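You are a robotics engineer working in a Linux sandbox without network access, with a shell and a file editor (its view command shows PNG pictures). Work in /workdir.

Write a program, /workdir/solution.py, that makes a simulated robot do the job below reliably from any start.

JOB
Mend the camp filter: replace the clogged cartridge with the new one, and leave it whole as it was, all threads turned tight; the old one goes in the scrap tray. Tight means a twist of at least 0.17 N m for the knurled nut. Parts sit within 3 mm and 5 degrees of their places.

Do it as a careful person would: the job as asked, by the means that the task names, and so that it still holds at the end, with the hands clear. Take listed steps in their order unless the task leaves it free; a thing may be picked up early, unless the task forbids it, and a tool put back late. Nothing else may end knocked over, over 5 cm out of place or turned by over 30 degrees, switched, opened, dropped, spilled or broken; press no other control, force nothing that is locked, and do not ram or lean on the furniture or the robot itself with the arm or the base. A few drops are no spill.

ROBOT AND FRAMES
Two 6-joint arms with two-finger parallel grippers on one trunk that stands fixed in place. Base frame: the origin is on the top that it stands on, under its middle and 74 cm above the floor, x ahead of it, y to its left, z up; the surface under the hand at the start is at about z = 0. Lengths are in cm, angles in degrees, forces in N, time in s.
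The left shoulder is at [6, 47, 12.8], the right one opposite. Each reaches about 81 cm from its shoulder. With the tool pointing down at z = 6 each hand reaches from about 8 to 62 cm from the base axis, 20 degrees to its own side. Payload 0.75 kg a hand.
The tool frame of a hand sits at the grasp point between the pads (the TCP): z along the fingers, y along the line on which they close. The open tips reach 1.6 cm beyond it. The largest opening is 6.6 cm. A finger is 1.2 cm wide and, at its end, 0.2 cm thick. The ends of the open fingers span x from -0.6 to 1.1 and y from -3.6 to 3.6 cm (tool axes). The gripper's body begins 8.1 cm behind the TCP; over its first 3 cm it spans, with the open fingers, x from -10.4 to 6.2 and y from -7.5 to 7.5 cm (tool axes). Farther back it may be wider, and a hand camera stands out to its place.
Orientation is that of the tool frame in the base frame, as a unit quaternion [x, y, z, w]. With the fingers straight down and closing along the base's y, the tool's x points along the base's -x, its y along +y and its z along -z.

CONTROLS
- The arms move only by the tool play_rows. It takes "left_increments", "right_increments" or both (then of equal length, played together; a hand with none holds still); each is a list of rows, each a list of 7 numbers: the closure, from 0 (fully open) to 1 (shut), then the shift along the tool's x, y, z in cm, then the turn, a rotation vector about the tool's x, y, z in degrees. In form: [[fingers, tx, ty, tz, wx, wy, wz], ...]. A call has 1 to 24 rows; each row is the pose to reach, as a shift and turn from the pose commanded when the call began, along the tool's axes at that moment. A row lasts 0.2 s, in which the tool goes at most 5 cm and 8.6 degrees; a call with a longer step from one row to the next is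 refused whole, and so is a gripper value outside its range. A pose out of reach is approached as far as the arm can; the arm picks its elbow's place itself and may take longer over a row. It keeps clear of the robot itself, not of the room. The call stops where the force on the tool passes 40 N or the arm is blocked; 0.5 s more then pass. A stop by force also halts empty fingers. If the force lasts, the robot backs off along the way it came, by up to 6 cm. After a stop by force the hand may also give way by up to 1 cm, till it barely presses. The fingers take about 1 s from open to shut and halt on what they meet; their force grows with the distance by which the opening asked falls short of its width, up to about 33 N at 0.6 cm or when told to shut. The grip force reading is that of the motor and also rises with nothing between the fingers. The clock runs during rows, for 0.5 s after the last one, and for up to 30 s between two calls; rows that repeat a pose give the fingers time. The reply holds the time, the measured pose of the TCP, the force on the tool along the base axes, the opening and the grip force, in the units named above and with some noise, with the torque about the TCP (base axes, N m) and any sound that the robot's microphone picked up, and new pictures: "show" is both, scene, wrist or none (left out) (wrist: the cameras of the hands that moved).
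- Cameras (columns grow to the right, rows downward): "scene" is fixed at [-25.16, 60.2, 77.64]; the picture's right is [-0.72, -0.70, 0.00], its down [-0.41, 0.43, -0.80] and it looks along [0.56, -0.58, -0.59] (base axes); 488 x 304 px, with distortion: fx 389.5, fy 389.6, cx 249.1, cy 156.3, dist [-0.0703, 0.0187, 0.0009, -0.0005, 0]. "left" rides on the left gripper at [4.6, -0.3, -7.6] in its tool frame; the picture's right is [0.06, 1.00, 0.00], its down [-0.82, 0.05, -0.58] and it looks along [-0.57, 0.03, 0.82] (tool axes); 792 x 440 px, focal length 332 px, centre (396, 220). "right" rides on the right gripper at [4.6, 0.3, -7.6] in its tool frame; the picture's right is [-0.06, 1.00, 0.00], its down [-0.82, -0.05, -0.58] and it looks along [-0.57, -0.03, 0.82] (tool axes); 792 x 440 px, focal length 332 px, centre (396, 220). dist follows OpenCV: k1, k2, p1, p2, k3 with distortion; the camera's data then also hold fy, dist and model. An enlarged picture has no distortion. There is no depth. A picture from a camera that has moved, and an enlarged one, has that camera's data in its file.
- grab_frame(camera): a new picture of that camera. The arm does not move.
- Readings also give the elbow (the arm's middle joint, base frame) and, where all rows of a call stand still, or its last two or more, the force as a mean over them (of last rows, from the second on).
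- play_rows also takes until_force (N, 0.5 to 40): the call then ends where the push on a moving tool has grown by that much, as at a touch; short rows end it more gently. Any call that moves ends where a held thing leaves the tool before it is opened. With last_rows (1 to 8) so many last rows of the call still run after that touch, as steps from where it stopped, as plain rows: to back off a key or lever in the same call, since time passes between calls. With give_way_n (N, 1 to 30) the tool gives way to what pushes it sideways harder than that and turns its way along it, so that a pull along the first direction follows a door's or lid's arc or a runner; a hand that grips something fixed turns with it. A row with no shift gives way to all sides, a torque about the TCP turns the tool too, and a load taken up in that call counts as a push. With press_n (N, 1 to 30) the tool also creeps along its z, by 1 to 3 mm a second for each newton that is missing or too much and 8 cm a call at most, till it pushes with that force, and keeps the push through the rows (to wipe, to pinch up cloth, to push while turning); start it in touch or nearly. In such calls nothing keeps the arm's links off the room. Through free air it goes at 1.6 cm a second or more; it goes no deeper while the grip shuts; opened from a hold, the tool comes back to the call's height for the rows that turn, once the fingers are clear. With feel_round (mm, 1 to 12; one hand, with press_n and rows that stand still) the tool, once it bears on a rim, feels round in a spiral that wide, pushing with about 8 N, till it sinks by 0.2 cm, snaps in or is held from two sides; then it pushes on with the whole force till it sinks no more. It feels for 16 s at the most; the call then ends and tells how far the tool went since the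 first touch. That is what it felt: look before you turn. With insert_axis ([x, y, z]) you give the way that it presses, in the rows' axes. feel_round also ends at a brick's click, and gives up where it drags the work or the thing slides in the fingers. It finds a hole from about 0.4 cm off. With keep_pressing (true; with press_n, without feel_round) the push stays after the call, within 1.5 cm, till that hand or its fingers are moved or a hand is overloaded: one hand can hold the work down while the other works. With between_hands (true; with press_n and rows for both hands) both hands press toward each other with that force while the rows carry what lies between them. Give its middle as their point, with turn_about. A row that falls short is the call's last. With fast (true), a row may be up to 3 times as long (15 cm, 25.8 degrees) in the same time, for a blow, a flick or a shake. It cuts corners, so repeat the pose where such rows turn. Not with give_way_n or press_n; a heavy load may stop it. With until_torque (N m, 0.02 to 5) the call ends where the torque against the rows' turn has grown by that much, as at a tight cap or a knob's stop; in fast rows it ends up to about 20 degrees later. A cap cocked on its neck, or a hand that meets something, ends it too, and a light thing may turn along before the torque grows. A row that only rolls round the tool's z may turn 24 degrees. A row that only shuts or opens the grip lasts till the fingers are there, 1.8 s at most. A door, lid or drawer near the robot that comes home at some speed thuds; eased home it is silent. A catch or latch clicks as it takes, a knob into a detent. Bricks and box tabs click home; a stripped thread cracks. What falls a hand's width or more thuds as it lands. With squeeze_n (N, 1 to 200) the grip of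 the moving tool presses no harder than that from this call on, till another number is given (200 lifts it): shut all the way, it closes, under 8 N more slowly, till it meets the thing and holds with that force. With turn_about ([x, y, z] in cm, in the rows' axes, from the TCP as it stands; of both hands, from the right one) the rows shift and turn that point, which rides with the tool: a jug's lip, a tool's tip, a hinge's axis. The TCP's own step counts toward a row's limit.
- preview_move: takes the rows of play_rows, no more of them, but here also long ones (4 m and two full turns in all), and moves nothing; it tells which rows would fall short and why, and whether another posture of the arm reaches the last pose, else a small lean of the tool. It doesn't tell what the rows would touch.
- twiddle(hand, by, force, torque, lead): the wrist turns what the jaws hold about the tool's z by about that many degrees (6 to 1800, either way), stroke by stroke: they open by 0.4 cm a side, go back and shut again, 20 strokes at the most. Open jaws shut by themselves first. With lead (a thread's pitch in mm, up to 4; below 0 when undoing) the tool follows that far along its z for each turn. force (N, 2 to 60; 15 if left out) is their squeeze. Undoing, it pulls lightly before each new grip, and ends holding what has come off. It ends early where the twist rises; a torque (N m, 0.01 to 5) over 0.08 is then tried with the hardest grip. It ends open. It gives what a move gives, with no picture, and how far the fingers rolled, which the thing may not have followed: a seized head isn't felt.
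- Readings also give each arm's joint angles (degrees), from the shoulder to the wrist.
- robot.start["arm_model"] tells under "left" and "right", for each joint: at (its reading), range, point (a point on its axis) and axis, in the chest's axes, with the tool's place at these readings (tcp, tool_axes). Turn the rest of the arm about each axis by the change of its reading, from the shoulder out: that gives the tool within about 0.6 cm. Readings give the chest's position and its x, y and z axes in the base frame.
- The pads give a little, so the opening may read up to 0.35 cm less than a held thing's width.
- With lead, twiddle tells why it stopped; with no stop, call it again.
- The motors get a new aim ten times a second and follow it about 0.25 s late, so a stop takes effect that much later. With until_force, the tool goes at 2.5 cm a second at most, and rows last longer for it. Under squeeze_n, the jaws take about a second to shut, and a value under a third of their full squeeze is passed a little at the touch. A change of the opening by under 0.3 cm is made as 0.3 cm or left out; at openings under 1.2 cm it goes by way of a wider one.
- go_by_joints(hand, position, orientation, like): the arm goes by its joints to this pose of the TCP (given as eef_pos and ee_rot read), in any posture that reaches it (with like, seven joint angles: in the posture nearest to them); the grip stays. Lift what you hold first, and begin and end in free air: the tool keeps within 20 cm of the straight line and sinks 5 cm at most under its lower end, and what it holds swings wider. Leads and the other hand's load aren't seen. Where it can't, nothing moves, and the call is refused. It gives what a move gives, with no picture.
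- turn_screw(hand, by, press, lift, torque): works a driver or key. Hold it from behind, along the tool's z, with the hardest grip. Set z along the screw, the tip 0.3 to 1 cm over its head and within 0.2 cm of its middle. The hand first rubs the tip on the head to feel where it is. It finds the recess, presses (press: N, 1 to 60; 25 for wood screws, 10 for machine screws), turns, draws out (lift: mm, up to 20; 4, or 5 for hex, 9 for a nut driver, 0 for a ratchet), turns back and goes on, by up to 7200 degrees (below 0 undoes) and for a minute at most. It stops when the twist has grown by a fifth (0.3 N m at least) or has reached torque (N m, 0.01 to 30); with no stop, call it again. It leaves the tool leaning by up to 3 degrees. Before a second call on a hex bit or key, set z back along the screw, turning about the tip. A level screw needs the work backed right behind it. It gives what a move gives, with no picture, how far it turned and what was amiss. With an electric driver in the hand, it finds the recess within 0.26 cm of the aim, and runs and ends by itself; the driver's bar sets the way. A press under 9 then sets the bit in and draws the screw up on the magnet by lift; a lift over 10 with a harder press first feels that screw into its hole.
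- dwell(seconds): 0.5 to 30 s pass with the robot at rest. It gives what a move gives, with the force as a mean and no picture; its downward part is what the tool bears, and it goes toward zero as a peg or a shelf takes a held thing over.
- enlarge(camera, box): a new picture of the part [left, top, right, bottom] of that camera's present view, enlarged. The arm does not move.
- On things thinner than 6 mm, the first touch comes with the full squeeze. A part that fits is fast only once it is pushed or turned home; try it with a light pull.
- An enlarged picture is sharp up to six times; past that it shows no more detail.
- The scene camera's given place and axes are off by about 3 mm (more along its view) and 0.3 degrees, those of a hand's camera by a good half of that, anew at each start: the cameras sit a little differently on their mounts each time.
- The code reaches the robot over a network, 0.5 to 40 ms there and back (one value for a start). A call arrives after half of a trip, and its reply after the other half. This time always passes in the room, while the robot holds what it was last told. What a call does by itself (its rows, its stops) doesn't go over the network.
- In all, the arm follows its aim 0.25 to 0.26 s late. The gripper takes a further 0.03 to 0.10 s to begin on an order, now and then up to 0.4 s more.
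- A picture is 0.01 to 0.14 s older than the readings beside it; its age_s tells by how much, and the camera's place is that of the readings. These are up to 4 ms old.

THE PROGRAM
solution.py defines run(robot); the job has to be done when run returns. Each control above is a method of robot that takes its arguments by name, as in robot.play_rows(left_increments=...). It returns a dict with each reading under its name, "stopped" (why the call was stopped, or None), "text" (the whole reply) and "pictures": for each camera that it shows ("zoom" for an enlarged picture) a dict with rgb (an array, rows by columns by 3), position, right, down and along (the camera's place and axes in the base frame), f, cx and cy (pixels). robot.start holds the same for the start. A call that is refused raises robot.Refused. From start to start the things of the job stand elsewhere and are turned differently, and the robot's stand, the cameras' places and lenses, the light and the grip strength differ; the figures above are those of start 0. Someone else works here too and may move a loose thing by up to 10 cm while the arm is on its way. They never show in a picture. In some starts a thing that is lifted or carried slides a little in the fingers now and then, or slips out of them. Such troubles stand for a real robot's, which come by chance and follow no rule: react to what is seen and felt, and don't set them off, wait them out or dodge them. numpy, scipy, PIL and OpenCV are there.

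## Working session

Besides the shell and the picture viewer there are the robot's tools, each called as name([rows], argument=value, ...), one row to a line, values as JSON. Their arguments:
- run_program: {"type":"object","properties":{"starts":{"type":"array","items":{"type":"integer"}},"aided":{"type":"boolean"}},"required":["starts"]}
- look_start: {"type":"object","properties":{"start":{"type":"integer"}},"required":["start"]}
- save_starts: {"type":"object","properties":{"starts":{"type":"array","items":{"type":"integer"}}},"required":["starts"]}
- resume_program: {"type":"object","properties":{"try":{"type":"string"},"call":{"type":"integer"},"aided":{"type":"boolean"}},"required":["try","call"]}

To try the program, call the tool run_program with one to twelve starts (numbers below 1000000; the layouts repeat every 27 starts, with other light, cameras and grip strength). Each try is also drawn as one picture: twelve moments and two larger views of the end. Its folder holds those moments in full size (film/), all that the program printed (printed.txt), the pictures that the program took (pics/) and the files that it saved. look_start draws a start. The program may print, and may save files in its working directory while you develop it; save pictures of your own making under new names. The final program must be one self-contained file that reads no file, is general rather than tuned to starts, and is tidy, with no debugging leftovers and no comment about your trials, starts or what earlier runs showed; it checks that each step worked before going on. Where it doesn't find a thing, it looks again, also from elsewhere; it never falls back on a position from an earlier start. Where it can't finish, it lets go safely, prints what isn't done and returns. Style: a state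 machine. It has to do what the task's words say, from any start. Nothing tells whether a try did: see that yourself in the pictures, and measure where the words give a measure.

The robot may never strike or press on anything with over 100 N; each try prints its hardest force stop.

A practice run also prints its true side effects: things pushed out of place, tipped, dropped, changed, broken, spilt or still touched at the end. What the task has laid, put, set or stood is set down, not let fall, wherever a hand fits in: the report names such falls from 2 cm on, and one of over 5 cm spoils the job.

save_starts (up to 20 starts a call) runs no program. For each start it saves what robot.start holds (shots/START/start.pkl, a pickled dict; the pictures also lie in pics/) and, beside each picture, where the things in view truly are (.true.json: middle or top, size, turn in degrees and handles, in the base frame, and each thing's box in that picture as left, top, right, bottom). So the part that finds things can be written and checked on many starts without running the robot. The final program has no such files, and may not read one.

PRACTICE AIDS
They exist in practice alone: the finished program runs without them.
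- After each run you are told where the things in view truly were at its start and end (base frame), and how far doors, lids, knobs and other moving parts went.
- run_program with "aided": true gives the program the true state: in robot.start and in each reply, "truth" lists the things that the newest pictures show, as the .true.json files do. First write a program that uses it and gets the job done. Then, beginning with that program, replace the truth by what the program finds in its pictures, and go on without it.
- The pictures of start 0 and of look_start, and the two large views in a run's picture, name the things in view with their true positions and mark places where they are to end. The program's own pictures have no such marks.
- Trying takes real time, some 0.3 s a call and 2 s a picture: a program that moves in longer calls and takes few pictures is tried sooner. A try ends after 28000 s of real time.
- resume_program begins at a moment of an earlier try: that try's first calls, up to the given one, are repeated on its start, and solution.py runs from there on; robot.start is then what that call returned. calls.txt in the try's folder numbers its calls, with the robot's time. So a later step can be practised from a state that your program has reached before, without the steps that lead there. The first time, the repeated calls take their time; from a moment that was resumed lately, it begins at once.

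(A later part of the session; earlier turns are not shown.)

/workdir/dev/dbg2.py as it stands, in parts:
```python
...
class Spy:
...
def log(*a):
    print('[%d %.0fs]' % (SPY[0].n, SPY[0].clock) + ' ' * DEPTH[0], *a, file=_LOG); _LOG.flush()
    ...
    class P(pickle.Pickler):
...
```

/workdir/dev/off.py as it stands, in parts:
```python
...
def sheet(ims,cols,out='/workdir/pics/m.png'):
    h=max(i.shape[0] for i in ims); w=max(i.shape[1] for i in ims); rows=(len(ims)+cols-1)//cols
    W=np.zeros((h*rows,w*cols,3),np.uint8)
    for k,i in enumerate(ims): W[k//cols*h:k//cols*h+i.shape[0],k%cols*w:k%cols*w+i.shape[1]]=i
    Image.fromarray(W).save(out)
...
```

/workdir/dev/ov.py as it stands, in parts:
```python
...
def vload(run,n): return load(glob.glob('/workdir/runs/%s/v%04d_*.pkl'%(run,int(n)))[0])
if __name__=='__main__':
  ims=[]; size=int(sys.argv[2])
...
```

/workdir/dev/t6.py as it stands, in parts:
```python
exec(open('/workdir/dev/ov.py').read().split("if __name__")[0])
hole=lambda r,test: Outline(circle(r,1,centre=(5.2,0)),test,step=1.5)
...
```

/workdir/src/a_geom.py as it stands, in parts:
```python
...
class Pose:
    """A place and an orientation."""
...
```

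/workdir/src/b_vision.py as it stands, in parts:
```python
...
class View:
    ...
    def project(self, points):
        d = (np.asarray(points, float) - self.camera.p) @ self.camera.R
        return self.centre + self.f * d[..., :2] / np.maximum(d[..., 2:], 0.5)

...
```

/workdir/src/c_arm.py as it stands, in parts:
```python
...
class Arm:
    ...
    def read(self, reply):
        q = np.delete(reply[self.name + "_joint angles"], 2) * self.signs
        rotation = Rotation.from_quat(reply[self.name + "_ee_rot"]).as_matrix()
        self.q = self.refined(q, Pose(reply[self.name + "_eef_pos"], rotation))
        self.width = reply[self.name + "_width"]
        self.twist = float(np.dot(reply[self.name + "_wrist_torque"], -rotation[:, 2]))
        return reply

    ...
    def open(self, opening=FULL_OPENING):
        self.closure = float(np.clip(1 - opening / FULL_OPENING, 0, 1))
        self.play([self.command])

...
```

```bash
cd /workdir; cat > dev/lg.sh <<'E'
#!/bin/sh
# usage: lg.sh rundir [from] [to]
d=$(ls -d /workdir/runs/$1* | head -1)
sed -n "${2:-1},${3:-\$}p" $d/log.txt | grep -v "stops so far" | sed 's/ tilt 0 \[.*//; s/ tilt \[ *-\?0\.0\?[0-9]\? \+-\?0\.0\?[0-9]\? *\]//; s/  */ /g; s/ [0-9]*s\]/]/; s/\[ /[/g; s/ \]/]/g; s/ tilt 0 err/ err/' | cut -c1-150
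E
dev/lg.sh 027_start2 383 470; echo ...; dev/lg.sh 027_start2 545 612
```

```text
[550] == STATE put_together 14:50:08
[550] take r yoke
[550] find r yoke
[553] sees yoke True 116/0.99 [44.28 -29.83 -0.21] true [42.9, -30.0, 0.5] err [1.38 0.17 -0.21] yaw err -0.0
[553] close_on r yoke 23.99 0.00
[557] sees yoke True 208/1.00 [44.42 -29.87 -0.2] true [42.9, -30.0, 0.5] err [1.52 0.13 -0.2] yaw err -0.1
[559] sees yoke True 236/0.98 [44.41 -29.84 -0.16] true [42.9, -30.0, 0.5] err [1.51 0.16 -0.16] yaw err 0.0
[560] settled [0.02 0.01 -0.07] [0. 0.01 -0.05]
[561] shut 2.52 25.7 F [10.7, 6.0, -0.4]
[563] sees yoke True 194/0.99 [0.53 0.02 1.76] tilt [-1.02 -0.91] true [42.9, -30.0, 1.4] err [1.29 0.08 -0.15] yaw err 0.1
[563] sees yoke True 184/0.94 [0.33 0.02 1.79] true [42.9, -30.0, 1.4] err [1.49 0.17 -0.18] yaw err 0.1
[564] fit yoke
[565] sees yoke True 178/0.91 [0.46 0.02 1.7] tilt [-0.03 -0.15] true [42.9, -30.0, 21.4] err [1.41 0.11 -0.09] yaw err 0.2
[565] sees yoke True 179/0.92 [0.42 0.02 1.71] tilt [0.13 0.12] true [42.9, -30.0, 21.4] err [1.45 0.13 -0.1] yaw err 0.2
[568] filter r True 128/1.00 F [33.41 -9.11] 86.6 err [1.31 0.09] 0.6
[568] sees yoke True 192/0.99 [0.35 0.02 1.71] tilt [0.45 0.44] true [32.2, -9.2, 21.4] err [1.34 0.24 -0.14] yaw err 0.5
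[568] sees yoke True 194/1.00 [0.43 0.01 1.71] true [32.2, -9.2, 21.4] err [1.34 0.15 -0.14] yaw err 0.5
[568] line_up yoke 86.58 1.00 [0. 0. 0.]
[570] filter r True 114/1.00 F [33.41 -9.12] 86.6 err [1.31 0.08] 0.6
[570] sees yoke True 189/0.97 [0.35 0.01 1.72] tilt [-0.19 0.4] true [32.1, -9.2, 19.9] err [1.35 0.27 -0.16] yaw err 0.5
[570] sees yoke True 190/0.98 [0.43 0.01 1.71] tilt [-0.11 -0.16] true [32.1, -9.2, 19.9] err [1.35 0.18 -0.16] yaw err 0.6
[571] settled [-0.01 0.03 -0.1] [-0.07 0.11 -0.1]
[572] nod 0.45 -> 0.43 z 20.22 F [-4.7, -6.1, -1.5]
[573] nod 0.45 -> 0.51 z 19.71 F [-6.7, -8.4, -4.1]
[574] nod 0.45 -> 0.11 z 19.60 F [-7.7, -10.8, -0.4]
[576] nod -1.35 -> -1.17 z 20.77 F [1.2, 2.8, -7.4]
[576] line_up yoke 86.58 1.00 [0. 0. 0.]
[578] filter r True 116/1.00 F [33.42 -9.11] 86.7 err [1.32 0.09] 0.7
[578] sees yoke True 183/0.94 [0.35 0.01 1.71] tilt [-0.13 0.72] true [32.2, -9.2, 19.9] err [1.3 0.22 -0.15] yaw err 0.5
[578] sees yoke True 184/0.95 [0.45 0.01 1.71] true [32.2, -9.2, 19.9] err [1.3 0.12 -0.14] yaw err 0.6
[580] nod -0.15 -> -0.06 z 20.66 F [4.9, 7.3, -2.2]
[581] settled [-0. -0.03 -0.04] [-0.34 0.19 0.05]
[582] nod 0.45 -> 0.59 z 20.12 F [-7.7, -10.4, -4.2]
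[583] nod 0.45 -> 0.62 z 19.50 F [-9.9, -13.5, -5.8]
[584] nod 0.45 -> 0.60 z 18.90 F [-9.2, -12.8, -5.3]
[585] nod 0.45 -> 0.31 z 18.59 F [-8.4, -12.3, 0.2]
[586] nod 0.45 -> 0.00 z 18.59 F [-10.2, -13.7, -0.1]
[588] filter r True 85/1.00 F [33.42 -9.11] 86.7 err [1.32 0.09] 0.7
[588] sees yoke True 189/0.97 [0.42 0.02 1.69] tilt [1.57 1.75] true [32.2, -9.2, 17.6] tilt 2 err [1.27 0.15 -0.19] yaw err 0.7
[588] sees yoke True 188/0.97 [0.44 0.01 1.69] tilt [1.12 1.67] true [32.2, -9.2, 17.6] tilt 2 err [1.27 0.13 -0.19] yaw err 0.7
[591] filter r True 122/1.00 F [33.42 -9.11] 86.7 err [1.32 0.09] 0.7
[591] sees yoke True 205/0.96 [0.12 -0.07 16.82] true [32.2, -9.2, 17.5] err [1.3 0.2 -0.18] yaw err 0.7
[591] == STATE put_together 14:51:20
[591] == STATE start_nuts 14:51:20
[591] take r near nut
[591] find r near nut
[594] sees near nut True 46/1.00 [16.65 -4.17 0.17] true [15.4, -4.1, 0.9] err [1.25 -0.07 0.12]
[594] close_on r near nut 36.04 0.00
[598] sees near nut True 131/0.81 [16.62 -4.21 0.11] true [15.4, -4.1, 0.9] err [1.22 -0.11 0.06]
[600] sees near nut True 160/0.82 [16.65 -4.21 0.03] true [15.4, -4.1, 0.9] err [1.25 -0.11 -0.02]
[601] settled [-0.04 -0.03 0.02] [-0.03 -0.04 0.05]
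[602] shut 2.27 17.3 F [-1.3, -1.9, 5.9]
[604] sees near nut True 129/0.94 [0.05 0.04 1.97] tilt [1.48 0.51] true [15.5, -4.1, 1.8] err [1.16 -0.09 0.04]
[604] sees near nut True 124/0.91 [0. 0.02 2.] tilt [0.03 0.26] true [15.5, -4.1, 1.8] err [1.18 -0.08 0.02]
[605] start_nut near nut
[606] sees near nut True 118/0.92 [0.05 0.03 1.99] tilt [1.67 0.84] true [15.5, -4.1, 21.9] err [1.14 -0.05 0.02]
[606] sees near nut True 113/0.88 [-0.01 0.02 2.02] true [15.5, -4.1, 21.9] err [1.17 -0.04 -0.01]
[610] filter r True 64/1.00 F [33.42 -9.09] 86.6 err [1.32 0.11] 0.6
[610] sees near nut True 88/0.85 [0.07 0.02 1.95] tilt [-2.5 -0.89] true [31.8, -14.4, 21.4] err [1.43 0.2 0.11]
[610] sees near nut True 83/0.79 [-0.05 0.02 2.05] tilt [-0.28 -0.14] true [31.8, -14.4, 21.4] err [1.35 0.18 0.]
[610] line_up near nut 200.33 0.75 [0. 0. 0.]
[612] filter r True 79/0.98 F [33.42 -9.1] 86.5 err [1.32 0.1] 0.5
[612] sees near nut True 96/0.83 [0.06 0.02 1.96] tilt [-2.08 -1.09] true [31.9, -14.3, 20.3] err [1.38 0.17 0.04]
[612] sees near nut True 92/0.81 [-0.02 0.02 2.02] tilt [-0.37 -0.29] true [31.9, -14.3, 20.3] err [1.33 0.15 -0.01]
[615] settled [-0.01 -0.02 0.18] [0.18 0.01 0.09]
[616] nod 0.75 -> 0.66 z 20.64 F [-2.2, -4.1, 3.1]
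[617] roll 315 q6 164.8 lag 0.7 twist 0.06 2.25 F [-1.0, -2.3, 2.6]
[619] nod -0.50 -> 0.02 z 20.50 F [9.7, 9.4, -8.0]
[621] tighten near nut 0.13
[623] filter r True 136/0.91 F [33.52 -9.14] 87.4 err [1.32 0.16] 0.4
[624] nod 0.13 -> 0.18 z 20.43 F [-8.2, -11.4, -4.7]
[625] settled [0.02 -0.01 -0.04] [-0.62 0.33 0.14]
[626] shut 2.27 17.8 F [6.3, 7.1, 4.9]
[627] roll 300 q6 149.7 lag 1.0 twist 0.04 2.23 F [-5.1, -5.0, -2.9]
[631] filter r True 123/0.92 F [33.49 -9.11] 87.8 err [1.29 0.19] 0.8
[631] settled [-0.02 0.09 0.08] [-0.6 0.12 0.31]
[632] shut 2.31 17.3 F [-3.6, -5.2, 0.0]
[633] roll 300 q6 148.7 lag 1.2 twist 0.03 2.31 F [-4.3, -3.2, -3.9]
[637] filter r True 133/0.97 F [33.49 -9.11] 87.9 err [1.29 0.19] 0.9
[638] nod 0.14 -> 0.18 z 20.27 F [-5.5, -6.9, -1.0]
[638] settled [0.09 -0. -0.03] [-0.77 0.34 0.08]
[639] shut 2.14 17.5 F [-1.6, -4.4, 3.6]
[640] roll 300 q6 149.8 lag 0.9 twist 0.11 2.14 F [-2.7, -5.2, 0.1]
[644] filter r True 138/0.92 F [33.55 -9.14] 88.2 err [1.25 0.16] 1.2
[645] settled [0.07 -0.05 -0.06] [-1.45 0.24 -0.07]
[646] shut 2.31 18.2 F [-1.8, -2.5, -0.1]
[647] roll 300 q6 150.1 lag 0.9 twist 0.00 2.29 F [2.4, 1.0, 0.9]
[651] filter r True 128/0.91 F [33.56 -9.13] 88.0 err [1.26 0.17] 1.0
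...
[738] roll 20 q6 130.1 lag 1.0 twist 0.03 2.21 F [-0.5, -1.3, -0.5]
[739] roll 20 q6 150.3 lag 0.8 twist -0.00 2.21 F [3.6, 4.0, 2.6]
[743] filter r True 138/0.96 F [33.73 -9.06] 89.1 err [1.33 0.24] 1.1
[744] settled [0.02 -0.04 0.12] [-0.43 -0.98 0.04]
[745] shut 2.27 32.4 F [-4.6, -6.9, -3.2]
[746] roll 20 q6 -129.5 lag 0.7 twist 0.05 2.25 F [0.4, -1.9, 1.0]
[747] roll 20 q6 -109.4 lag 0.6 twist 0.10 2.25 F [-1.0, -4.3, -1.2]
[748] roll 20 q6 -89.5 lag 0.7 twist 0.04 2.25 F [-1.5, -4.9, 0.3]
[749] roll 20 q6 -69.9 lag 1.1 twist 0.03 2.25 F [-1.1, -2.1, 2.9]
[750] roll 20 q6 -49.5 lag 0.7 twist 0.07 2.25 F [-4.0, -7.2, -0.1]
[751] roll 20 q6 -29.6 lag 0.8 twist 0.08 2.25 F [-2.4, -6.2, -0.4]
[752] roll 20 q6 -9.7 lag 0.9 twist 0.05 2.25 F [-5.6, -6.4, 0.9]
[753] roll 20 q6 10.5 lag 0.7 twist 0.05 2.25 F [-4.3, -7.7, -0.4]
[754] roll 20 q6 30.5 lag 0.7 twist 0.04 2.25 F [-4.7, -6.8, -1.1]
[755] roll 20 q6 50.4 lag 0.8 twist 0.03 2.25 F [-0.7, -1.8, -0.4]
[756] roll 20 q6 70.6 lag 0.6 twist 0.08 2.25 F [-0.7, -0.8, 0.0]
[757] roll 20 q6 90.2 lag 1.0 twist 0.06 2.25 F [-3.8, -4.4, -2.0]
[758] roll 20 q6 110.5 lag 0.7 twist 0.08 2.25 F [0.6, 1.1, -0.1]
[759] roll 20 q6 130.1 lag 1.1 twist 0.07 2.25 F [1.8, 1.2, -0.3]
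[760] roll 20 q6 150.4 lag 0.8 twist 0.06 2.25 F [4.9, 4.9, 1.3]
[764] filter r True 130/0.89 F [33.81 -9.02] 89.4 err [1.41 0.28] 1.4
[765] settled [-0.01 0.01 0.09] [0.3 -0.29 0.3]
[766] shut 2.12 33.1 F [-10.5, -11.3, -0.3]
[767] roll 20 q6 -129.8 lag 0.7 twist 0.01 2.12 F [-8.3, -11.0, -0.1]
[768] roll 20 q6 -110.1 lag 1.0 twist 0.03 2.12 F [-11.2, -16.6, -0.8]
[769] roll 20 q6 -89.6 lag 0.5 twist 0.08 2.12 F [-5.4, -10.2, 1.4]
[770] roll 20 q6 -69.9 lag 0.8 twist 0.07 2.12 F [-7.9, -12.7, 0.3]
[771] roll 20 q6 -49.9 lag 0.8 twist 0.08 2.12 F [-8.9, -13.8, -0.2]
[772] roll 20 q6 -29.8 lag 0.7 twist 0.03 2.12 F [-12.5, -18.2, 0.9]
[773] roll 20 q6 -10.0 lag 0.9 twist 0.04 2.12 F [-13.1, -17.4, -0.4]
[774] roll 20 q6 8.1 lag 2.8 twist 0.66 2.16 F [-7.0, -14.0, -0.3]
[776] == STATE start_nuts 15:01:29
[776] take r far nut
[776] find r far nut
[779] sees far nut True 45/1.00 [28.9 -30.38 0.17] true [27.4, -30.5, 0.9] err [1.5 0.12 0.12]
[779] close_on r far nut 35.97 0.00
[783] sees far nut True 125/0.76 [28.83 -30.44 0.2] true [27.4, -30.5, 0.9] err [1.43 0.06 0.15]
[785] sees far nut True 158/0.80 [28.81 -30.46 0.15] true [27.4, -30.5, 0.9] err [1.41 0.04 0.1]
[786] settled [0.07 0.05 0.03] [0.16 -0.03 -0.13]
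[787] shut 2.31 18.3 F [6.1, 4.1, 0.5]
[789] sees far nut True 118/0.86 [0.14 0.02 1.98] tilt [0.61 0.47] true [27.5, -30.4, 1.9] err [1.4 0.03 0.07]
[789] sees far nut True 116/0.84 [0.12 0.02 1.99] true [27.5, -30.4, 1.9] err [1.41 0.03 0.06]
[790] start_nut far nut
[791] sees far nut True 111/0.80 [0.14 0.02 1.97] tilt [0.6 0.26] true [27.5, -30.3, 21.8] err [1.44 -0.02 0.1]
[791] sees far nut True 114/0.82 [0.13 0.02 1.98] tilt [0.02 -0.14] true [27.5, -30.3, 21.8] err [1.44 -0.01 0.1]
[794] filter r True 168/0.97 F [33.91 -9.01] 89.5 err [1.31 0.29] 0.5
[794] sees far nut True 90/0.87 [0.24 0.05 1.88] tilt [-3.89 -0.83] true [32.4, -3.9, 21.9] err [1.38 0.35 0.15]
[794] sees far nut True 87/0.81 [0.06 0.01 2.03] tilt [-0.16 -0.42] true [32.4, -3.9, 21.9] err [1.26 0.31 -0.]
[794] line_up far nut 207.17 0.75 [0. 0. 0.]
[796] filter r True 176/0.94 F [33.91 -9.02] 89.5 err [1.31 0.28] 0.5
[796] sees far nut True 118/0.95 [0.19 0.02 1.92] tilt [-2.77 -1.19] true [32.7, -3.9, 20.2] err [1.34 0.33 0.14]
[796] sees far nut True 104/0.84 [0.11 0.02 1.97] tilt [-0.35 -0.36] true [32.7, -3.9, 20.2] err [1.3 0.32 0.1]
[799] settled [0.04 0.06 0.38] [0.09 -0.19 0.05]
[800] nod 0.75 -> 0.51 z 20.94 F [-11.0, -16.3, -3.6]
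[801] roll 315 q6 165.5 lag 0.3 twist 0.13 2.16 F [-1.8, -1.0, 6.8]
[803] nod -0.50 -> -0.64 z 21.45 F [14.0, 24.0, 8.3]
[804] nod -0.60 -> -0.37 z 21.82 F [0.4, 1.5, -6.7]
[805] roll -315 q6 -148.9 lag -0.7 twist 0.01 2.16 F [16.3, 24.5, 9.0]
[805] line_up far nut 207.17 0.75 [0. 0. 0.]
[807] filter r True 174/0.94 F [33.92 -9.04] 89.5 err [1.32 0.26] 0.5
[807] sees far nut True 106/0.88 [0.52 0.05 1.79] tilt [-7.36 -2.59] true [33.0, -3.9, 20.1] tilt 6 err [1.28 0.25 0.16]
[811] settled [0.01 0.06 0.11] [0.83 -0.76 0.11]
[812] nod 0.75 -> 0.21 z 20.84 F [-10.5, -16.7, -1.5]
[813] roll 315 q6 164.7 lag 1.0 twist 0.08 2.16 F [-6.0, 0.0, 7.0]
[815] nod -0.50 -> -0.50 z 21.41 F [0.6, -0.3, -6.6]
[816] nod -0.60 -> -0.42 z 21.83 F [5.3, 6.3, -2.8]
[817] roll -315 q6 -149.5 lag -0.6 twist -0.05 2.16 F [7.2, 11.2, 1.3]
[817] line_up far nut 207.17 0.75 [0.11 0. 0.]
```

```bash
cd /workdir; grep -n "start_nut\|tighten\|twist 0.[1-9]" runs/027_start1/log.txt | cut -c1-120; dev/lg.sh 027_start1 625 700
```

```text
403:[542 700s] == STATE start_nuts 14:50:19
414:[556 716s] start_nut near nut
428:[569 734s] tighten near nut 0.13
565:[737 914s]  roll 20 q6 29.2 lag 1.5 twist 0.25 2.12 F [-1.6, -4.1, -0.1]
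566:[739 916s] == STATE start_nuts 15:01:00
577:[754 934s] start_nut far nut
598:[776 973s]  roll 315 q6 163.3 lag 0.8 twist 0.19 2.14 F [-2.8, 9.1, 13.1]
607:[785 987s]  roll 315 q6 162.8 lag 1.7 twist 0.31 2.16 F [1.4, 23.4, 13.1]
617:[794 1001s]  roll 315 q6 162.8 lag 1.8 twist 0.32 2.16 F [-0.8, 13.4, 9.3]
627:[804 1018s]  roll 315 q6 163.0 lag 1.8 twist 0.29 2.14 F [-3.7, 12.8, 7.1]
648:[836 1068s]  roll 315 q6 166.0 lag 0.8 twist 0.14 2.14 F [6.6, -7.4, 3.3]
663:[855 1098s]  roll 315 q6 164.3 lag 2.0 twist 0.43 2.14 F [-1.1, 24.0, 15.9]
672:[865 1115s]  roll 315 q6 166.8 lag 1.6 twist 0.29 2.14 F [-2.1, 10.2, 5.6]
682:[879 1139s]  roll 315 q6 167.2 lag 1.8 twist 0.24 2.19 F [6.1, 10.9, 11.5]
684:[883 1143s] tighten far nut 0.13
691:[890 1154s] !! TROUBLE turning the far nut was stopped: stopped in row 7 (right hand): the held thing left the tool;
702:[918 1180s] == STATE start_nuts 15:14:48
708:[930 1192s] tighten far nut 0.13
714:[936 1202s] !! TROUBLE turning the far nut was stopped: stopped in row 6 (right hand): the held thing left the tool;
717:[945 1211s] == STATE start_nuts 15:15:30
724:[957 1223s] tighten far nut 0.13
732:[969 1242s] !! TROUBLE the right arm was stopped: stopped in row 1 (right hand): the held thing left the tool; the c
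[802] settled [-0.01 0.02 0.03] [0.35 -0.33 0.02]
[803] nod 0.75 -> 0.14 z 20.24 F [-2.0, -5.1, 11.2]
[804] roll 315 q6 163.0 lag 1.8 twist 0.29 2.14 F [-3.7, 12.8, 7.1]
[806] nod -0.50 -> -0.25 z 20.39 F [1.0, 3.2, -6.1]
[807] nod -0.60 -> -0.72 z 21.11 F [5.1, 15.0, 3.3]
[808] roll -315 q6 -151.6 lag -0.7 twist -0.01 2.14 F [3.8, 9.8, 0.2]
[808] line_up far nut 218.83 0.75 [-0. -0.11 0.]
[810] filter r False 168/0.92 F [22.36 -10.07] 90.7 err [-0.64 0.33] 2.7
[810] filter r True 169/0.92 F [22.77 -10.28] 88.2 err [-0.23 0.12] 0.2
[810] sees far nut True 77/0.62 [0.46 -0.03 1.13] tilt [2.17 0.82] true [22.3, -4.9, 20.0] tilt 6 err [-0.12 0.24 0.21]
[810] sees far nut True 66/0.54 [0.54 -0.03 1.07] tilt [-0.31 -0.71] true [22.3, -4.9, 20.0] tilt 6 err [-0.08 0.27 0.27]
[818] settled [-0.76 0.44 0.06] [-0.61 -6.31 0.74]
[819] nod 0.75 -> 0.11 z 20.09 F [1.5, 4.2, 17.5]
[820] roll 315 q6 166.3 lag 0.7 twist 0.03 2.16 F [0.4, -4.9, -0.1]
[822] nod -0.50 -> -0.61 z 20.07 F [5.4, 16.4, 4.5]
[823] nod -0.60 -> -0.63 z 20.70 F [3.2, 9.6, -0.8]
[824] roll -315 q6 -147.6 lag -0.7 twist 0.01 2.16 F [5.9, 16.8, 5.7]
[824] line_up far nut 218.83 0.75 [0.18 0. 0.]
[826] filter r False 15/0.08 F [22.77 -10.28] 88.2 err [1.37 1.82] -8.8
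[826] filter r True 114/1.00 F [21.14 -12.06] 96.7 err [-0.26 0.04] -0.3
[826] sees far nut True 73/0.60 [0.6 0.03 1.35] tilt [-5.29 -5.54] true [23.2, -5.3, 19.6] tilt 4 err [-0.07 0.17 0.21]
[834] settled [-0.3 0.51 -0.3] [0.47 -3.85 -0.]
[835] nod 0.75 -> 0.15 z 20.04 F [-3.5, -9.9, 6.0]
[836] roll 315 q6 166.0 lag 0.8 twist 0.14 2.14 F [6.6, -7.4, 3.3]
[838] nod -0.50 -> -0.43 z 19.75 F [3.3, 9.3, -0.3]
[839] nod -0.60 -> -0.66 z 20.42 F [4.4, 13.4, 2.8]
[840] roll -315 q6 -147.8 lag -0.9 twist -0.02 2.16 F [5.3, 15.5, 4.5]
[840] line_up far nut 218.83 0.75 [0.09 0.16 0.]
[842] filter r False 39/0.26 F [21.14 -12.06] 96.7 err [0.84 0.34] -9.3
[842] filter r True 118/1.00 F [19.99 -12.29] 105.9 err [-0.31 0.11] -0.1
[842] sees far nut True 68/0.59 [0.92 0.05 0.87] tilt [-1.29 -0.59] true [20.8, -6.9, 19.9] tilt 7 err [0.15 0.44 0.59]
[842] sees far nut True 68/0.62 [0.84 0.04 0.97] tilt [-0.15 -0.18] true [20.8, -6.9, 19.9] tilt 7 err [0.09 0.39 0.51]
[845] nod 0.27 -> 0.01 z 20.44 F [1.3, 0.8, 11.8]
[846] nod 0.52 -> 0.01 z 20.42 F [-1.4, -6.5, 7.9]
[847] nod 0.55 -> 0.01 z 20.42 F [-0.7, -3.6, 11.7]
[848] nod 0.54 -> 0.06 z 20.36 F [2.0, 4.5, 19.7]
[853] settled [0.11 -0.03 0.26] [2.55 0.61 -0.2]
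[854] nod 0.75 -> 0.07 z 20.36 F [-1.9, -7.8, 10.1]
[855] roll 315 q6 164.3 lag 2.0 twist 0.43 2.14 F [-1.1, 24.0, 15.9]
[857] nod -0.50 -> -0.57 z 20.88 F [4.2, 14.1, 2.0]
[858] nod -0.60 -> -0.60 z 21.48 F [3.4, 10.8, 1.0]
[859] roll -315 q6 -150.4 lag -0.5 twist -0.01 2.14 F [1.4, 6.4, -1.5]
[859] line_up far nut 218.83 0.75 [-0.09 0.16 0.]
[861] filter r True 125/1.00 F [20. -12.31] 106.1 err [-0.3 0.09] 0.1
[861] sees far nut True 100/0.74 [0.39 0.03 1.3] tilt [6.34 6.63] true [18.3, -7.3, 19.9] tilt 12 err [-0.14 0.15 0.07]
[863] settled [-0. -0.03 -0.05] [0.58 0.02 -0.01]
[864] nod 0.75 -> 0.08 z 20.25 F [-1.6, -5.8, 10.9]
[865] roll 315 q6 166.8 lag 1.6 twist 0.29 2.14 F [-2.1, 10.2, 5.6]
[867] nod -0.50 -> -0.52 z 20.80 F [4.5, 12.3, 2.7]
[868] nod -0.60 -> -0.61 z 21.41 F [3.0, 9.8, 0.4]
[869] roll -315 q6 -148.0 lag -0.4 twist 0.02 2.14 F [2.8, 11.0, 2.3]
[869] line_up far nut 218.83 0.75 [-0.18 0. 0.]
[871] filter r True 176/0.97 F [20.05 -12.33] 106.1 err [-0.25 0.07] 0.1
[871] sees far nut True 93/0.74 [0.54 0.04 1.41] tilt [-0.8 -1.93] true [18.8, -7.3, 19.8] tilt 2 err [-0.23 0.17 0.15]
[871] sees far nut True 93/0.73 [0.49 0.07 1.42] tilt [-0.43 -0.18] true [18.8, -7.3, 19.8] tilt 2 err [-0.24 0.15 0.13]
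[877] settled [0.03 0.07 -0.15] [1.01 -0.99 -0.03]
[878] nod 0.75 -> 0.09 z 20.26 F [0.0, -1.0, 13.0]
[879] roll 315 q6 167.2 lag 1.8 twist 0.24 2.19 F [6.1, 10.9, 11.5]
[881] nod -0.50 -> -0.01 z 20.21 F [6.0, 19.2, -0.1]
[883] tighten far nut 0.13
[885] filter r True 249/0.91 F [19.79 -12.27] 105.3 err [-0.21 0.03] 0.3
[887] nod -0.19 -> -0.27 z 20.55 F [4.0, 13.3, 3.4]
[888] settled [-0.01 -0.02 -0.05] [1.53 -1.11 -0.17]
[889] shut 2.26 17.3 F [2.9, 7.0, 1.3]
[890] ROBOT: play_rows stopped in row 7 (right hand): the held thing left the tool; the commanded pose is now the measured one ['stopped in row 7 (rig
[890] roll 300 q6 -10.9 lag 0.0 twist 0.02 0.0 F [-0.5, 0.1, -1.3]
[890] !! TROUBLE turning the far nut was stopped: stopped in row 7 (right hand): the held thing left the tool; the commanded pose is now the measured 
[890] == STATE recover 15:14:22
[900] filter r False 28/0.23 F [19.79 -12.27] 105.3 err [2.29 -1.57] 17.3
[900] filter r None 26/0.41 F [19.79 -12.27] 105.3 err [2.29 -1.57] 17.3
[900] !! TROUBLE the filter is not where it was look_at_filter < view_filter < recover
[900] == STATE recover 15:14:33
[909] filter r False 27/0.20 F [19.79 -12.27] 105.3 err [2.29 -1.57] 17.3
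[909] filter r False 40/0.39 F [19.79 -12.27] 105.3 err [2.29 -1.57] 17.3
[909] !! TROUBLE the filter is not where it was look_at_filter < view_filter < recover
[909] == STATE recover 15:14:40
```

```bash
cd /workdir; dev/lg.sh 027_start0 335 530 | grep -v "tilt \[.*tilt\|filter r True" | awk '!/sees yoke/ || (n++%2==1)' | cut -c1-125 | head -120
```

```text
[480] sees dome True 149/0.90 [48.39 -59.17 -0.34] true [47.9, -58.5, 7.0] err [0.49 -0.67 -0.34]
[480] close_on r dome -15.99 6
[484] sees dome True 147/0.55 [48.35 -59.1 -0.3] true [47.9, -58.5, 7.0] err [0.45 -0.6 -0.3]
[485] nod 0.49 -> 0.41 z 15.87 F [-1.9, -0.4, 3.2]
[485] settled [0.05 0.03 0.07] [0.29 0.46 0.03]
[487] sees dome True 209/0.56 [48.3 -59.08 -0.13] true [47.9, -58.5, 7.0] err [0.4 -0.58 -0.13]
[489] nod 0.14 -> 0.14 z 11.47 F [-4.9, 0.7, 0.2]
[489] settled [-0.1 0.05 0.] [0.08 -0.15 0.09]
[490] shut 5.78 19.6 F [-3.4, 1.0, 3.7]
[492] sees dome True 255/0.71 [1.12 -0.1 11.43] tilt [0.02 0.24] true [47.8, -58.4, 7.9] err [0.34 -0.57 -0.12]
[492] sees dome True 224/0.63 [1.15 -0.06 11.45] tilt [0.21 -0.06] true [47.8, -58.4, 7.9] err [0.35 -0.56 -0.14]
[493] fit dome
[497] sees dome True 236/0.67 [1.08 -0.09 11.43] tilt [-0.24 -0.17] true [22.0, -10.2, 23.9] err [1.09 -0.21 -0.01]
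[497] sees dome True 207/0.60 [1.15 -0.06 11.44] tilt [0.17 0.12] true [22.0, -10.2, 23.9] err [1.07 -0.22 -0.03]
[497] line_up dome 53.08 12 [0. 0. 0.]
[499] sees dome True 237/0.67 [1.06 -0.08 11.43] tilt [-0.28 -0.31] true [22.1, -10.1, 22.7] err [1.09 -0.24 -0.1]
[499] sees dome True 207/0.60 [1.15 -0.06 11.44] tilt [0.15 0.05] true [22.1, -10.1, 22.7] err [1.07 -0.25 -0.12]
[500] settled [-0.06 0.01 -0.1] [-0.12 0.17 0.04]
[501] nod 0.45 -> 0.60 z 26.15 F [-1.1, -6.0, -2.7]
[502] nod 0.45 -> 0.44 z 25.71 F [-1.9, -4.8, -1.0]
[502] line_up dome 53.08 0.80 [0. 0. 0.]
[504] sees dome True 169/0.53 [1.14 -0.11 11.46] true [22.1, -10.3, 11.5] tilt 1 err [1.12 -0.2 -0.17]
[506] nod -0.16 -> -0.02 z 15.53 F [4.4, 6.8, -3.9]
[507] nod -0.28 -> -0.15 z 15.68 F [4.3, 7.3, -4.9]
[508] settled [-0.01 0.01 0.04] [0.08 -0.3 -0.]
[509] nod 0.45 -> 0.36 z 15.35 F [-0.4, -0.5, 2.1]
[510] nod 0.45 -> 0.37 z 14.98 F [-0.9, -2.2, 2.1]
[511] nod 0.45 -> 0.37 z 14.61 F [-0.8, -1.3, 3.0]
[512] nod 0.45 -> 0.18 z 14.43 F [-1.4, -5.4, 4.1]
[513] nod 0.45 -> -0.00 z 14.43 F [-2.3, -8.8, 7.2]
[518] sees dome True 130/0.61 [-0.08 0.04 2.72] true [22.1, -10.2, 10.0] err [1.1 -0.2 -0.28]
[518] == STATE put_together 14:49:57
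[518] take r yoke
[518] find r yoke
[521] close_on r yoke 4.01 0.00
[525] sees yoke True 196/0.94 [40.2 -44.59 -0.32] true [39.4, -44.2, 0.5] err [0.8 -0.39 -0.32] yaw err -1.0
[528] settled [-0.04 0.09 0.07] [0.05 -0.02 -0.01]
[529] shut 2.55 25.7 F [-6.7, -0.5, 4.2]
[531] sees yoke True 191/0.97 [0.6 -0.04 1.79] tilt [-2.23 -0.07] true [39.2, -44.2, 1.5] err [0.45 -0.5 -0.23] yaw err -1.1
[532] fit yoke
[533] sees yoke True 145/0.78 [1.28 -0.04 1.7] tilt [0.55 0.5] true [39.1, -44.2, 21.7] err [-0.2 -0.5 -0.2] yaw err -1.0
[536] sees yoke True 157/0.85 [1.39 -0.03 1.75] tilt [-0.05 -1.21] true [22.1, -9.2, 21.3] err [1.11 -1.25 -0.18] yaw err -1.
[536] line_up yoke 88.10 1.00 [0. 0. 0.]
[538] sees yoke True 156/0.84 [1.39 -0.03 1.73] tilt [0.05 -0.98] true [22.1, -9.2, 19.9] err [1.13 -1.22 -0.09] yaw err -0.8
[539] settled [0.01 0.03 0.02] [-0.15 -0.1 0.13]
[540] nod 0.45 -> 0.46 z 20.34 F [-3.6, -8.1, -2.3]
[541] nod 0.45 -> 0.06 z 20.28 F [-3.4, -9.7, 3.0]
[543] nod -1.35 -> -1.40 z 21.68 F [4.5, 10.4, 0.3]
[543] line_up yoke 88.10 1.00 [0. 0. 0.]
[546] settled [-0.06 -0.02 -0.08] [-0.12 0.08 -0.]
[547] nod 0.45 -> 0.36 z 20.34 F [-2.3, -5.0, -0.2]
[548] nod 0.45 -> 0.03 z 20.31 F [-4.9, -11.7, 2.8]
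[550] nod -1.35 -> -1.26 z 21.57 F [4.9, 8.1, -0.5]
[550] line_up yoke 88.10 1.00 [0.16 0. 0.]
[554] nod -0.18 -> -0.09 z 20.68 F [4.6, 6.9, -3.5]
[555] settled [-0.05 -0.03 -0.11] [0.2 -0.15 0.01]
[556] nod 0.45 -> 0.31 z 20.36 F [-0.7, -4.1, 4.4]
[557] nod 0.45 -> 0.05 z 20.31 F [-2.1, -4.7, 6.6]
[559] nod -1.35 -> -1.27 z 21.58 F [5.6, 10.3, 0.7]
[559] line_up yoke 88.10 1.00 [0. 0.16 0.]
[565] settled [-0.01 -0.03 0.09] [-0.44 -0.51 -0.07]
[566] nod 0.45 -> 0.54 z 20.30 F [-1.5, -4.1, 0.6]
[567] nod 0.45 -> 0.37 z 19.92 F [-1.3, -6.6, 0.3]
[568] nod 0.45 -> 0.22 z 19.70 F [-0.6, -1.7, 6.3]
[569] nod 0.45 -> 0.12 z 19.59 F [-4.7, -13.0, 1.1]
[571] nod -1.35 -> -1.32 z 20.90 F [2.8, 6.9, -2.9]
[571] line_up yoke 88.10 1.00 [-0.16 0. 0.]
[576] settled [-0.01 0.03 0.19] [-0.16 -0.01 0.]
[577] nod 0.45 -> 0.43 z 20.51 F [-0.1, -2.3, 2.5]
[578] nod 0.45 -> 0.15 z 20.36 F [-1.5, -3.5, 4.6]
[579] nod 0.45 -> 0.08 z 20.28 F [-3.9, -8.1, 2.9]
[581] nod -1.35 -> -1.28 z 21.56 F [1.9, 7.8, -2.1]
[581] line_up yoke 88.10 1.00 [-0. -0.16 0.]
[585] settled [-0.05 -0.03 0.03] [0.05 0.01 0.05]
[586] nod 0.45 -> 0.42 z 20.39 F [0.5, -2.4, 3.2]
[587] nod 0.45 -> 0.10 z 20.28 F [-1.2, -6.6, 3.1]
[589] nod -1.35 -> -1.28 z 21.56 F [3.1, 4.6, -5.0]
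[589] line_up yoke 88.10 1.00 [0.26 0. 0.]
[594] settled [-0.01 0.02 0.07] [0.14 -0.37 0.05]
[595] nod 0.45 -> 0.42 z 20.41 F [-0.4, -1.9, 1.9]
[596] nod 0.45 -> 0.12 z 20.29 F [-1.2, -5.4, 6.9]
[598] nod -1.35 -> -1.46 z 21.73 F [7.6, 14.5, 4.1]
[598] line_up yoke 88.10 1.00 [0.13 0.23 0.]
[601] settled [0.01 0.07 0.01] [-0.02 0.08 0.01]
[602] nod 0.45 -> 0.51 z 20.26 F [-1.3, -4.2, 4.1]
[603] nod 0.45 -> 0.04 z 20.22 F [-3.9, -6.5, 6.6]
[605] nod -1.35 -> -1.24 z 21.46 F [2.7, 7.3, -2.9]
[605] line_up yoke 88.10 1.00 [-0.13 0.23 0.]
[609] settled [-0.04 -0.02 -0.1] [-0.02 -0.11 -0.09]
[610] nod 0.45 -> 0.38 z 20.29 F [-0.3, -0.9, 5.8]
[611] nod 0.45 -> 0.00 z 20.29 F [-1.0, -3.6, 8.7]
[613] nod -1.35 -> -1.35 z 21.63 F [5.6, 9.4, -1.5]
[613] line_up yoke 88.10 1.00 [-0.26 0. 0.]
[618] settled [0.04 0.03 -0.08] [0.18 -0.14 0.03]
[619] nod 0.45 -> 0.38 z 20.30 F [-2.3, -4.1, 2.6]
[620] nod 0.45 -> 0.00 z 20.30 F [-4.0, -7.2, 5.7]
[622] nod -1.35 -> -1.37 z 21.65 F [4.1, 8.9, -1.5]
[622] line_up yoke 88.10 1.00 [-0.13 -0.23 0.]
[625] settled [0.07 -0.01 -0.06] [0.08 -0.2 -0.]
[626] nod 0.45 -> 0.40 z 20.30 F [-0.7, -3.0, 1.8]
[627] nod 0.45 -> 0.01 z 20.29 F [-1.9, -6.4, 5.4]
[629] nod -1.35 -> -1.41 z 21.69 F [5.0, 9.2, 0.0]
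[629] line_up yoke 88.10 1.00 [0.13 -0.23 0.]
[634] settled [-0.01 -0.01 -0.07] [-0.12 -0.12 0.15]
[635] nod 0.45 -> 0.32 z 20.36 F [0.2, 0.1, 4.1]
[636] nod 0.45 -> 0.08 z 20.28 F [-2.9, -9.1, 2.9]
[638] nod -1.35 -> -1.28 z 21.56 F [4.4, 7.6, -2.1]
[638] !! TROUBLE the yoke would not go on fit < put_together
[638] == STATE recover 14:54:01
[646] filter r None 14/0.88 F [23.24 -10.32] 88.1 err [1.04 -0.22] -0.9
[646] == STATE put_together 14:54:12
[646] fit yoke
[650] line_up yoke 88.11 1.00 [0. 0. 0.]
[653] settled [-0.04 0.05 -0.11] [-0.1 0.09 0.08]
[654] nod 0.45 -> 0.37 z 20.27 F [-2.5, -4.1, 2.2]
[655] nod 0.45 -> 0.46 z 19.81 F [-0.7, -3.3, 2.5]
[656] nod 0.45 -> 0.36 z 19.45 F [-0.5, -2.9, 1.1]
[657] nod 0.45 -> 0.34 z 19.11 F [-1.4, -4.9, 3.3]
[659] nod 0.45 -> 0.21 z 18.62 F [-1.6, -3.5, 6.4]
[660] nod 0.45 -> -0.01 z 18.62 F [-4.2, -10.4, 5.2]
```

```bash
cd /workdir; cat > dev/t7.py <<'E'
exec(open('/workdir/dev/ov.py').read().split("if __name__")[0])
ims=[]
for a in sys.argv[1:]:
    run,n=a.split(':'); v=vload(run,n); on,p,R=v.parts['yoke']; P=Pose(p,R)
    c=v.project(P([5.5,0,1])).astype(int); im=np.clip(v.image,0,255).astype(np.uint8)
    x0=np.clip(c[0]-70,0,792-140); y0=np.clip(c[1]-45,0,340)
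    im=cv2.resize(im[y0:y0+100,x0:x0+140],None,fx=2.4,fy=2.4,interpolation=cv2.INTER_CUBIC); cv2.putText(im,a[4:],(4,14),0,.45,(255,0,255),1); ims.append(im)
sheet(ims,4)
E
ls runs/027_start0/v05[2-4]* | tr '\n' ' '; python3 dev/t7.py 027_start0:525 027_start0:531 027_start0:533 027_start0:536 027_start0:538 027_start0:650 027_start2:563 027_start2:565 027_start2:568 027_start2:588 026_start0:658 026_start0:663 2>&1 | tail -1
```

```text
runs/027_start0/v0521_r.pkl runs/027_start0/v0525_r.pkl runs/027_start0/v0527_r.pkl runs/027_start0/v0531_r.pkl runs/027_start0/v0533_r.pkl runs/027_start0/v0536_r.pkl runs/027_start0/v0538_r.pkl runs/027_start0/v0545_r.pkl 
```

View /workdir/pics/m.png

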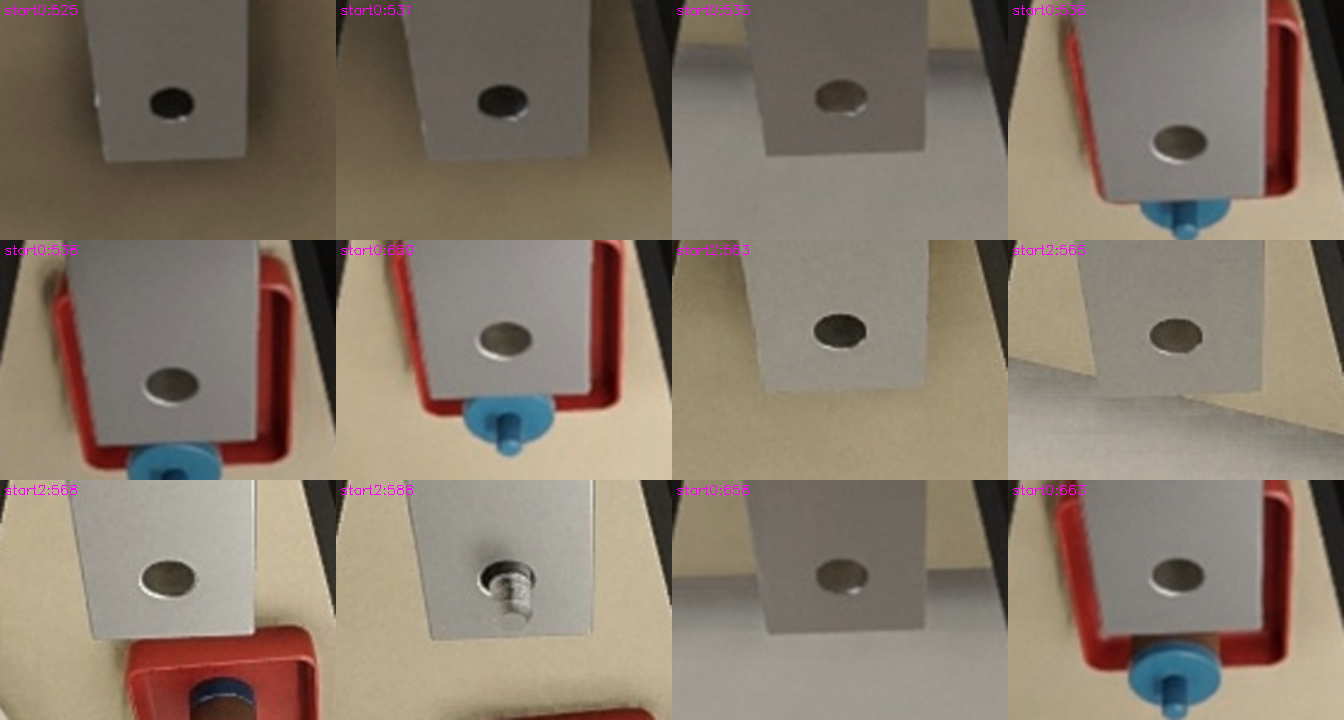

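```bash
cd /workdir; dev/lg.sh 027_start5 535 660 | grep -v "filter r True" | cut -c1-135 | head -75
```

```text
[685] sees near nut True 83/0.85 [-0.13 0.03 1.95] tilt [-1.6 -0.31] true [36.2, -16.3, 20.4] err [-0.09 -0.18 -0.05]
[685] sees near nut True 81/0.83 [-0.18 0.02 1.99] tilt [-0.23 -0.03] true [36.2, -16.3, 20.4] err [-0.12 -0.18 -0.09]
[688] settled [0. 0.03 -0.08] [0.16 -0.56 0.05]
[689] nod 0.75 -> 0.43 z 20.59 F [-2.6, -4.0, 4.8]
[690] roll 315 q6 163.7 lag 0.5 twist 0.04 2.22 F [-2.8, -5.3, 4.8]
[692] nod -0.50 -> -0.65 z 21.23 F [12.4, 11.3, 4.0]
[693] nod -0.60 -> -0.62 z 21.86 F [8.8, 8.7, 1.8]
[694] roll -315 q6 -150.1 lag -0.8 twist 0.00 2.22 F [7.0, 5.3, 1.1]
[694] line_up near nut 195.23 0.75 [0. 0. 0.]
[696] sees near nut True 84/0.83 [-0.11 0.03 1.91] tilt [-2.47 -1.45] true [36.1, -16.2, 20.2] tilt 1 err [-0.14 -0.28 0.01]
[696] sees near nut True 79/0.79 [-0.25 0.03 2.03] tilt [-0.19 -0.2] true [36.1, -16.2, 20.2] tilt 1 err [-0.24 -0.31 -0.11]
[698] settled [0.02 0.05 -0.03] [0.21 -0.72 -0.07]
[699] nod 0.75 -> 0.52 z 20.59 F [-3.8, -4.5, 4.8]
[700] roll 315 q6 163.6 lag 0.7 twist 0.02 2.22 F [-1.0, -3.8, 4.9]
[702] nod -0.50 -> -0.65 z 21.21 F [7.5, 6.7, 0.0]
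[703] nod -0.60 -> -0.65 z 21.87 F [8.5, 7.7, 0.9]
[704] roll -315 q6 -150.7 lag -0.6 twist -0.01 2.22 F [4.9, 6.4, -0.5]
[704] line_up near nut 195.23 0.75 [0.11 0. 0.]
[706] sees near nut True 92/0.85 [-0.07 0.04 1.83] tilt [-2.74 -0.85] true [36.3, -16.3, 20.3] tilt 1 err [-0.08 -0.23 0.07]
[706] sees near nut True 81/0.81 [-0.22 0.04 1.97] tilt [-0.23 -0.01] true [36.3, -16.3, 20.3] tilt 1 err [-0.19 -0.25 -0.06]
[708] settled [-0.05 -0.01 -0.06] [0.03 -0.3 0.06]
[709] nod 0.75 -> 0.44 z 20.56 F [3.8, 2.4, 11.7]
[710] roll 315 q6 163.4 lag 0.6 twist 0.02 2.19 F [-2.8, -4.8, 5.6]
[712] nod -0.50 -> -0.61 z 21.15 F [9.9, 10.5, 2.8]
[713] nod -0.60 -> -0.85 z 21.99 F [13.1, 13.1, 5.0]
[714] roll -315 q6 -150.6 lag -0.7 twist 0.01 2.19 F [7.7, 8.2, 1.1]
[714] line_up near nut 195.23 0.75 [0. 0.11 0.]
[716] sees near nut True 88/0.89 [-0.12 0.04 1.85] tilt [-1.87 -0.37] true [36.2, -16.2, 20.3] tilt 1 err [-0.14 -0.26 -0.01]
[716] sees near nut True 87/0.88 [-0.21 0.03 1.92] true [36.2, -16.2, 20.3] tilt 1 err [-0.2 -0.27 -0.08]
[717] settled [-0.07 0.01 -0.02] [0.03 0.07 0.17]
[718] nod 0.75 -> 0.48 z 20.53 F [-5.9, -6.4, 2.3]
[719] roll 315 q6 163.2 lag 0.8 twist 0.07 2.19 F [-1.0, -3.9, 6.3]
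[721] nod -0.50 -> -0.70 z 21.24 F [12.0, 10.8, 3.7]
[722] nod -0.60 -> -0.64 z 21.88 F [8.1, 7.0, -1.0]
[723] roll -315 q6 -150.5 lag -0.8 twist -0.01 2.19 F [9.7, 8.2, 3.9]
[723] line_up near nut 195.23 0.75 [-0.11 0. 0.]
[725] sees near nut True 88/0.89 [-0.12 0.05 1.83] tilt [-2. -0.34] true [36.1, -16.4, 20.3] tilt 1 err [-0.12 -0.2 -0.02]
[725] sees near nut True 87/0.88 [-0.2 0.03 1.88] tilt [-0.18 -0.17] true [36.1, -16.4, 20.3] tilt 1 err [-0.17 -0.21 -0.07]
[727] settled [-0.02 0.02 0.08] [0.36 -0.29 0.07]
[728] !! TROUBLE the right arm was stopped: stopped in row 5 (right hand): the force on the tool passed its limit at 40 N (the readings
[728] == STATE recover 14:57:35
[737] filter r None 9/1.00 F [36.51 -11.47] 85.2 err [-0.09 -0.17] -0.8
[737] == STATE start_nuts 14:58:06
[737] start_nut near nut
[738] sees near nut True 59/0.67 [-0.79 0.02 2.42] tilt [-9.23 -13.05] true [26.3, -23.3, 25.8] tilt 7 err [0.2 0.19 -0.46]
[741] sees near nut True 108/0.82 [-0.13 0.03 1.82] tilt [-10.67 -5.35] true [36.5, -16.2, 23.2] tilt 11 err [-0.08 -0.2 0.02]
[741] line_up near nut 195.25 0.75 [0. 0. 0.]
[743] sees near nut True 89/0.87 [-0.13 0.03 1.82] tilt [-1.6 -1.99] true [36.2, -16.3, 21.2] tilt 1 err [-0.11 -0.18 -0.]
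[743] sees near nut True 89/0.87 [-0.15 0.04 1.83] tilt [-1.16 -1.38] true [36.2, -16.3, 21.2] tilt 1 err [-0.12 -0.19 -0.02]
[747] nod 0.59 -> -0.02 z 21.54 F [-6.4, -7.7, -4.2]
[748] nod 0.91 -> -0.10 z 21.63 F [-2.4, -3.2, 1.5]
[749] nod 1.01 -> 0.06 z 21.57 F [-7.8, -8.9, -4.4]
[750] nod 0.95 -> 0.02 z 21.56 F [-6.1, -8.1, -3.2]
[751] settled [0.02 0.05 0.95] [0.49 -0.82 0.02]
[752] nod 0.75 -> -0.02 z 21.89 F [-3.7, -5.1, -2.2]
[753] roll 315 q6 162.7 lag 0.9 twist 0.06 2.16 F [-4.9, -5.2, -2.4]
[755] nod -0.50 -> -1.46 z 23.67 F [2.8, 2.9, -3.6]
[756] nod -0.60 -> -1.65 z 25.31 F [5.3, 2.9, -2.1]
[757] roll -315 q6 -151.6 lag -0.7 twist -0.03 2.16 F [7.0, 7.8, 2.2]
[757] line_up near nut 195.25 0.75 [0. 0. 0.]
[759] sees near nut True 92/0.90 [-0.13 0.03 1.82] tilt [-1.41 -1.64] true [36.2, -16.4, 21.3] tilt 1 err [-0.1 -0.22 -0.01]
[759] sees near nut True 92/0.90 [-0.15 0.03 1.83] tilt [-1.03 -1.28] true [36.2, -16.4, 21.3] tilt 1 err [-0.11 -0.22 -0.02]
[763] nod 0.55 -> -0.00 z 21.48 F [-4.5, -6.6, -2.7]
[764] nod 0.86 -> -0.02 z 21.51 F [-6.0, -6.1, -3.0]
[765] nod 0.88 -> -0.10 z 21.60 F [-0.1, -2.3, 1.8]
[766] nod 0.97 -> -0.06 z 21.66 F [-3.0, -4.2, 0.9]
[767] settled [-0.01 0.03 0.92] [0.71 -0.71 -0.05]
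[768] nod 0.75 -> -0.04 z 21.89 F [-9.5, -10.7, -6.7]
[769] roll 315 q6 162.8 lag 0.8 twist -0.02 2.16 F [-5.8, -5.6, -1.6]
[771] nod -0.50 -> -1.38 z 23.48 F [-0.5, -1.8, -8.0]
[772] nod -0.60 -> -1.60 z 25.08 F [5.1, 2.3, -3.6]
[773] roll -315 q6 -152.0 lag -0.3 twist -0.02 2.16 F [5.7, 5.4, -0.2]
[773] line_up near nut 195.25 0.75 [0.11 0. 0.]
[775] sees near nut True 88/0.86 [-0.12 0.03 1.81] tilt [-1.68 -1.63] true [36.2, -16.3, 21.4] tilt 1 err [-0.04 -0.27 -0.02]
[775] sees near nut True 87/0.85 [-0.15 0.03 1.83] tilt [-1.24 -1.27] true [36.2, -16.3, 21.4] tilt 1 err [-0.05 -0.28 -0.04]
```

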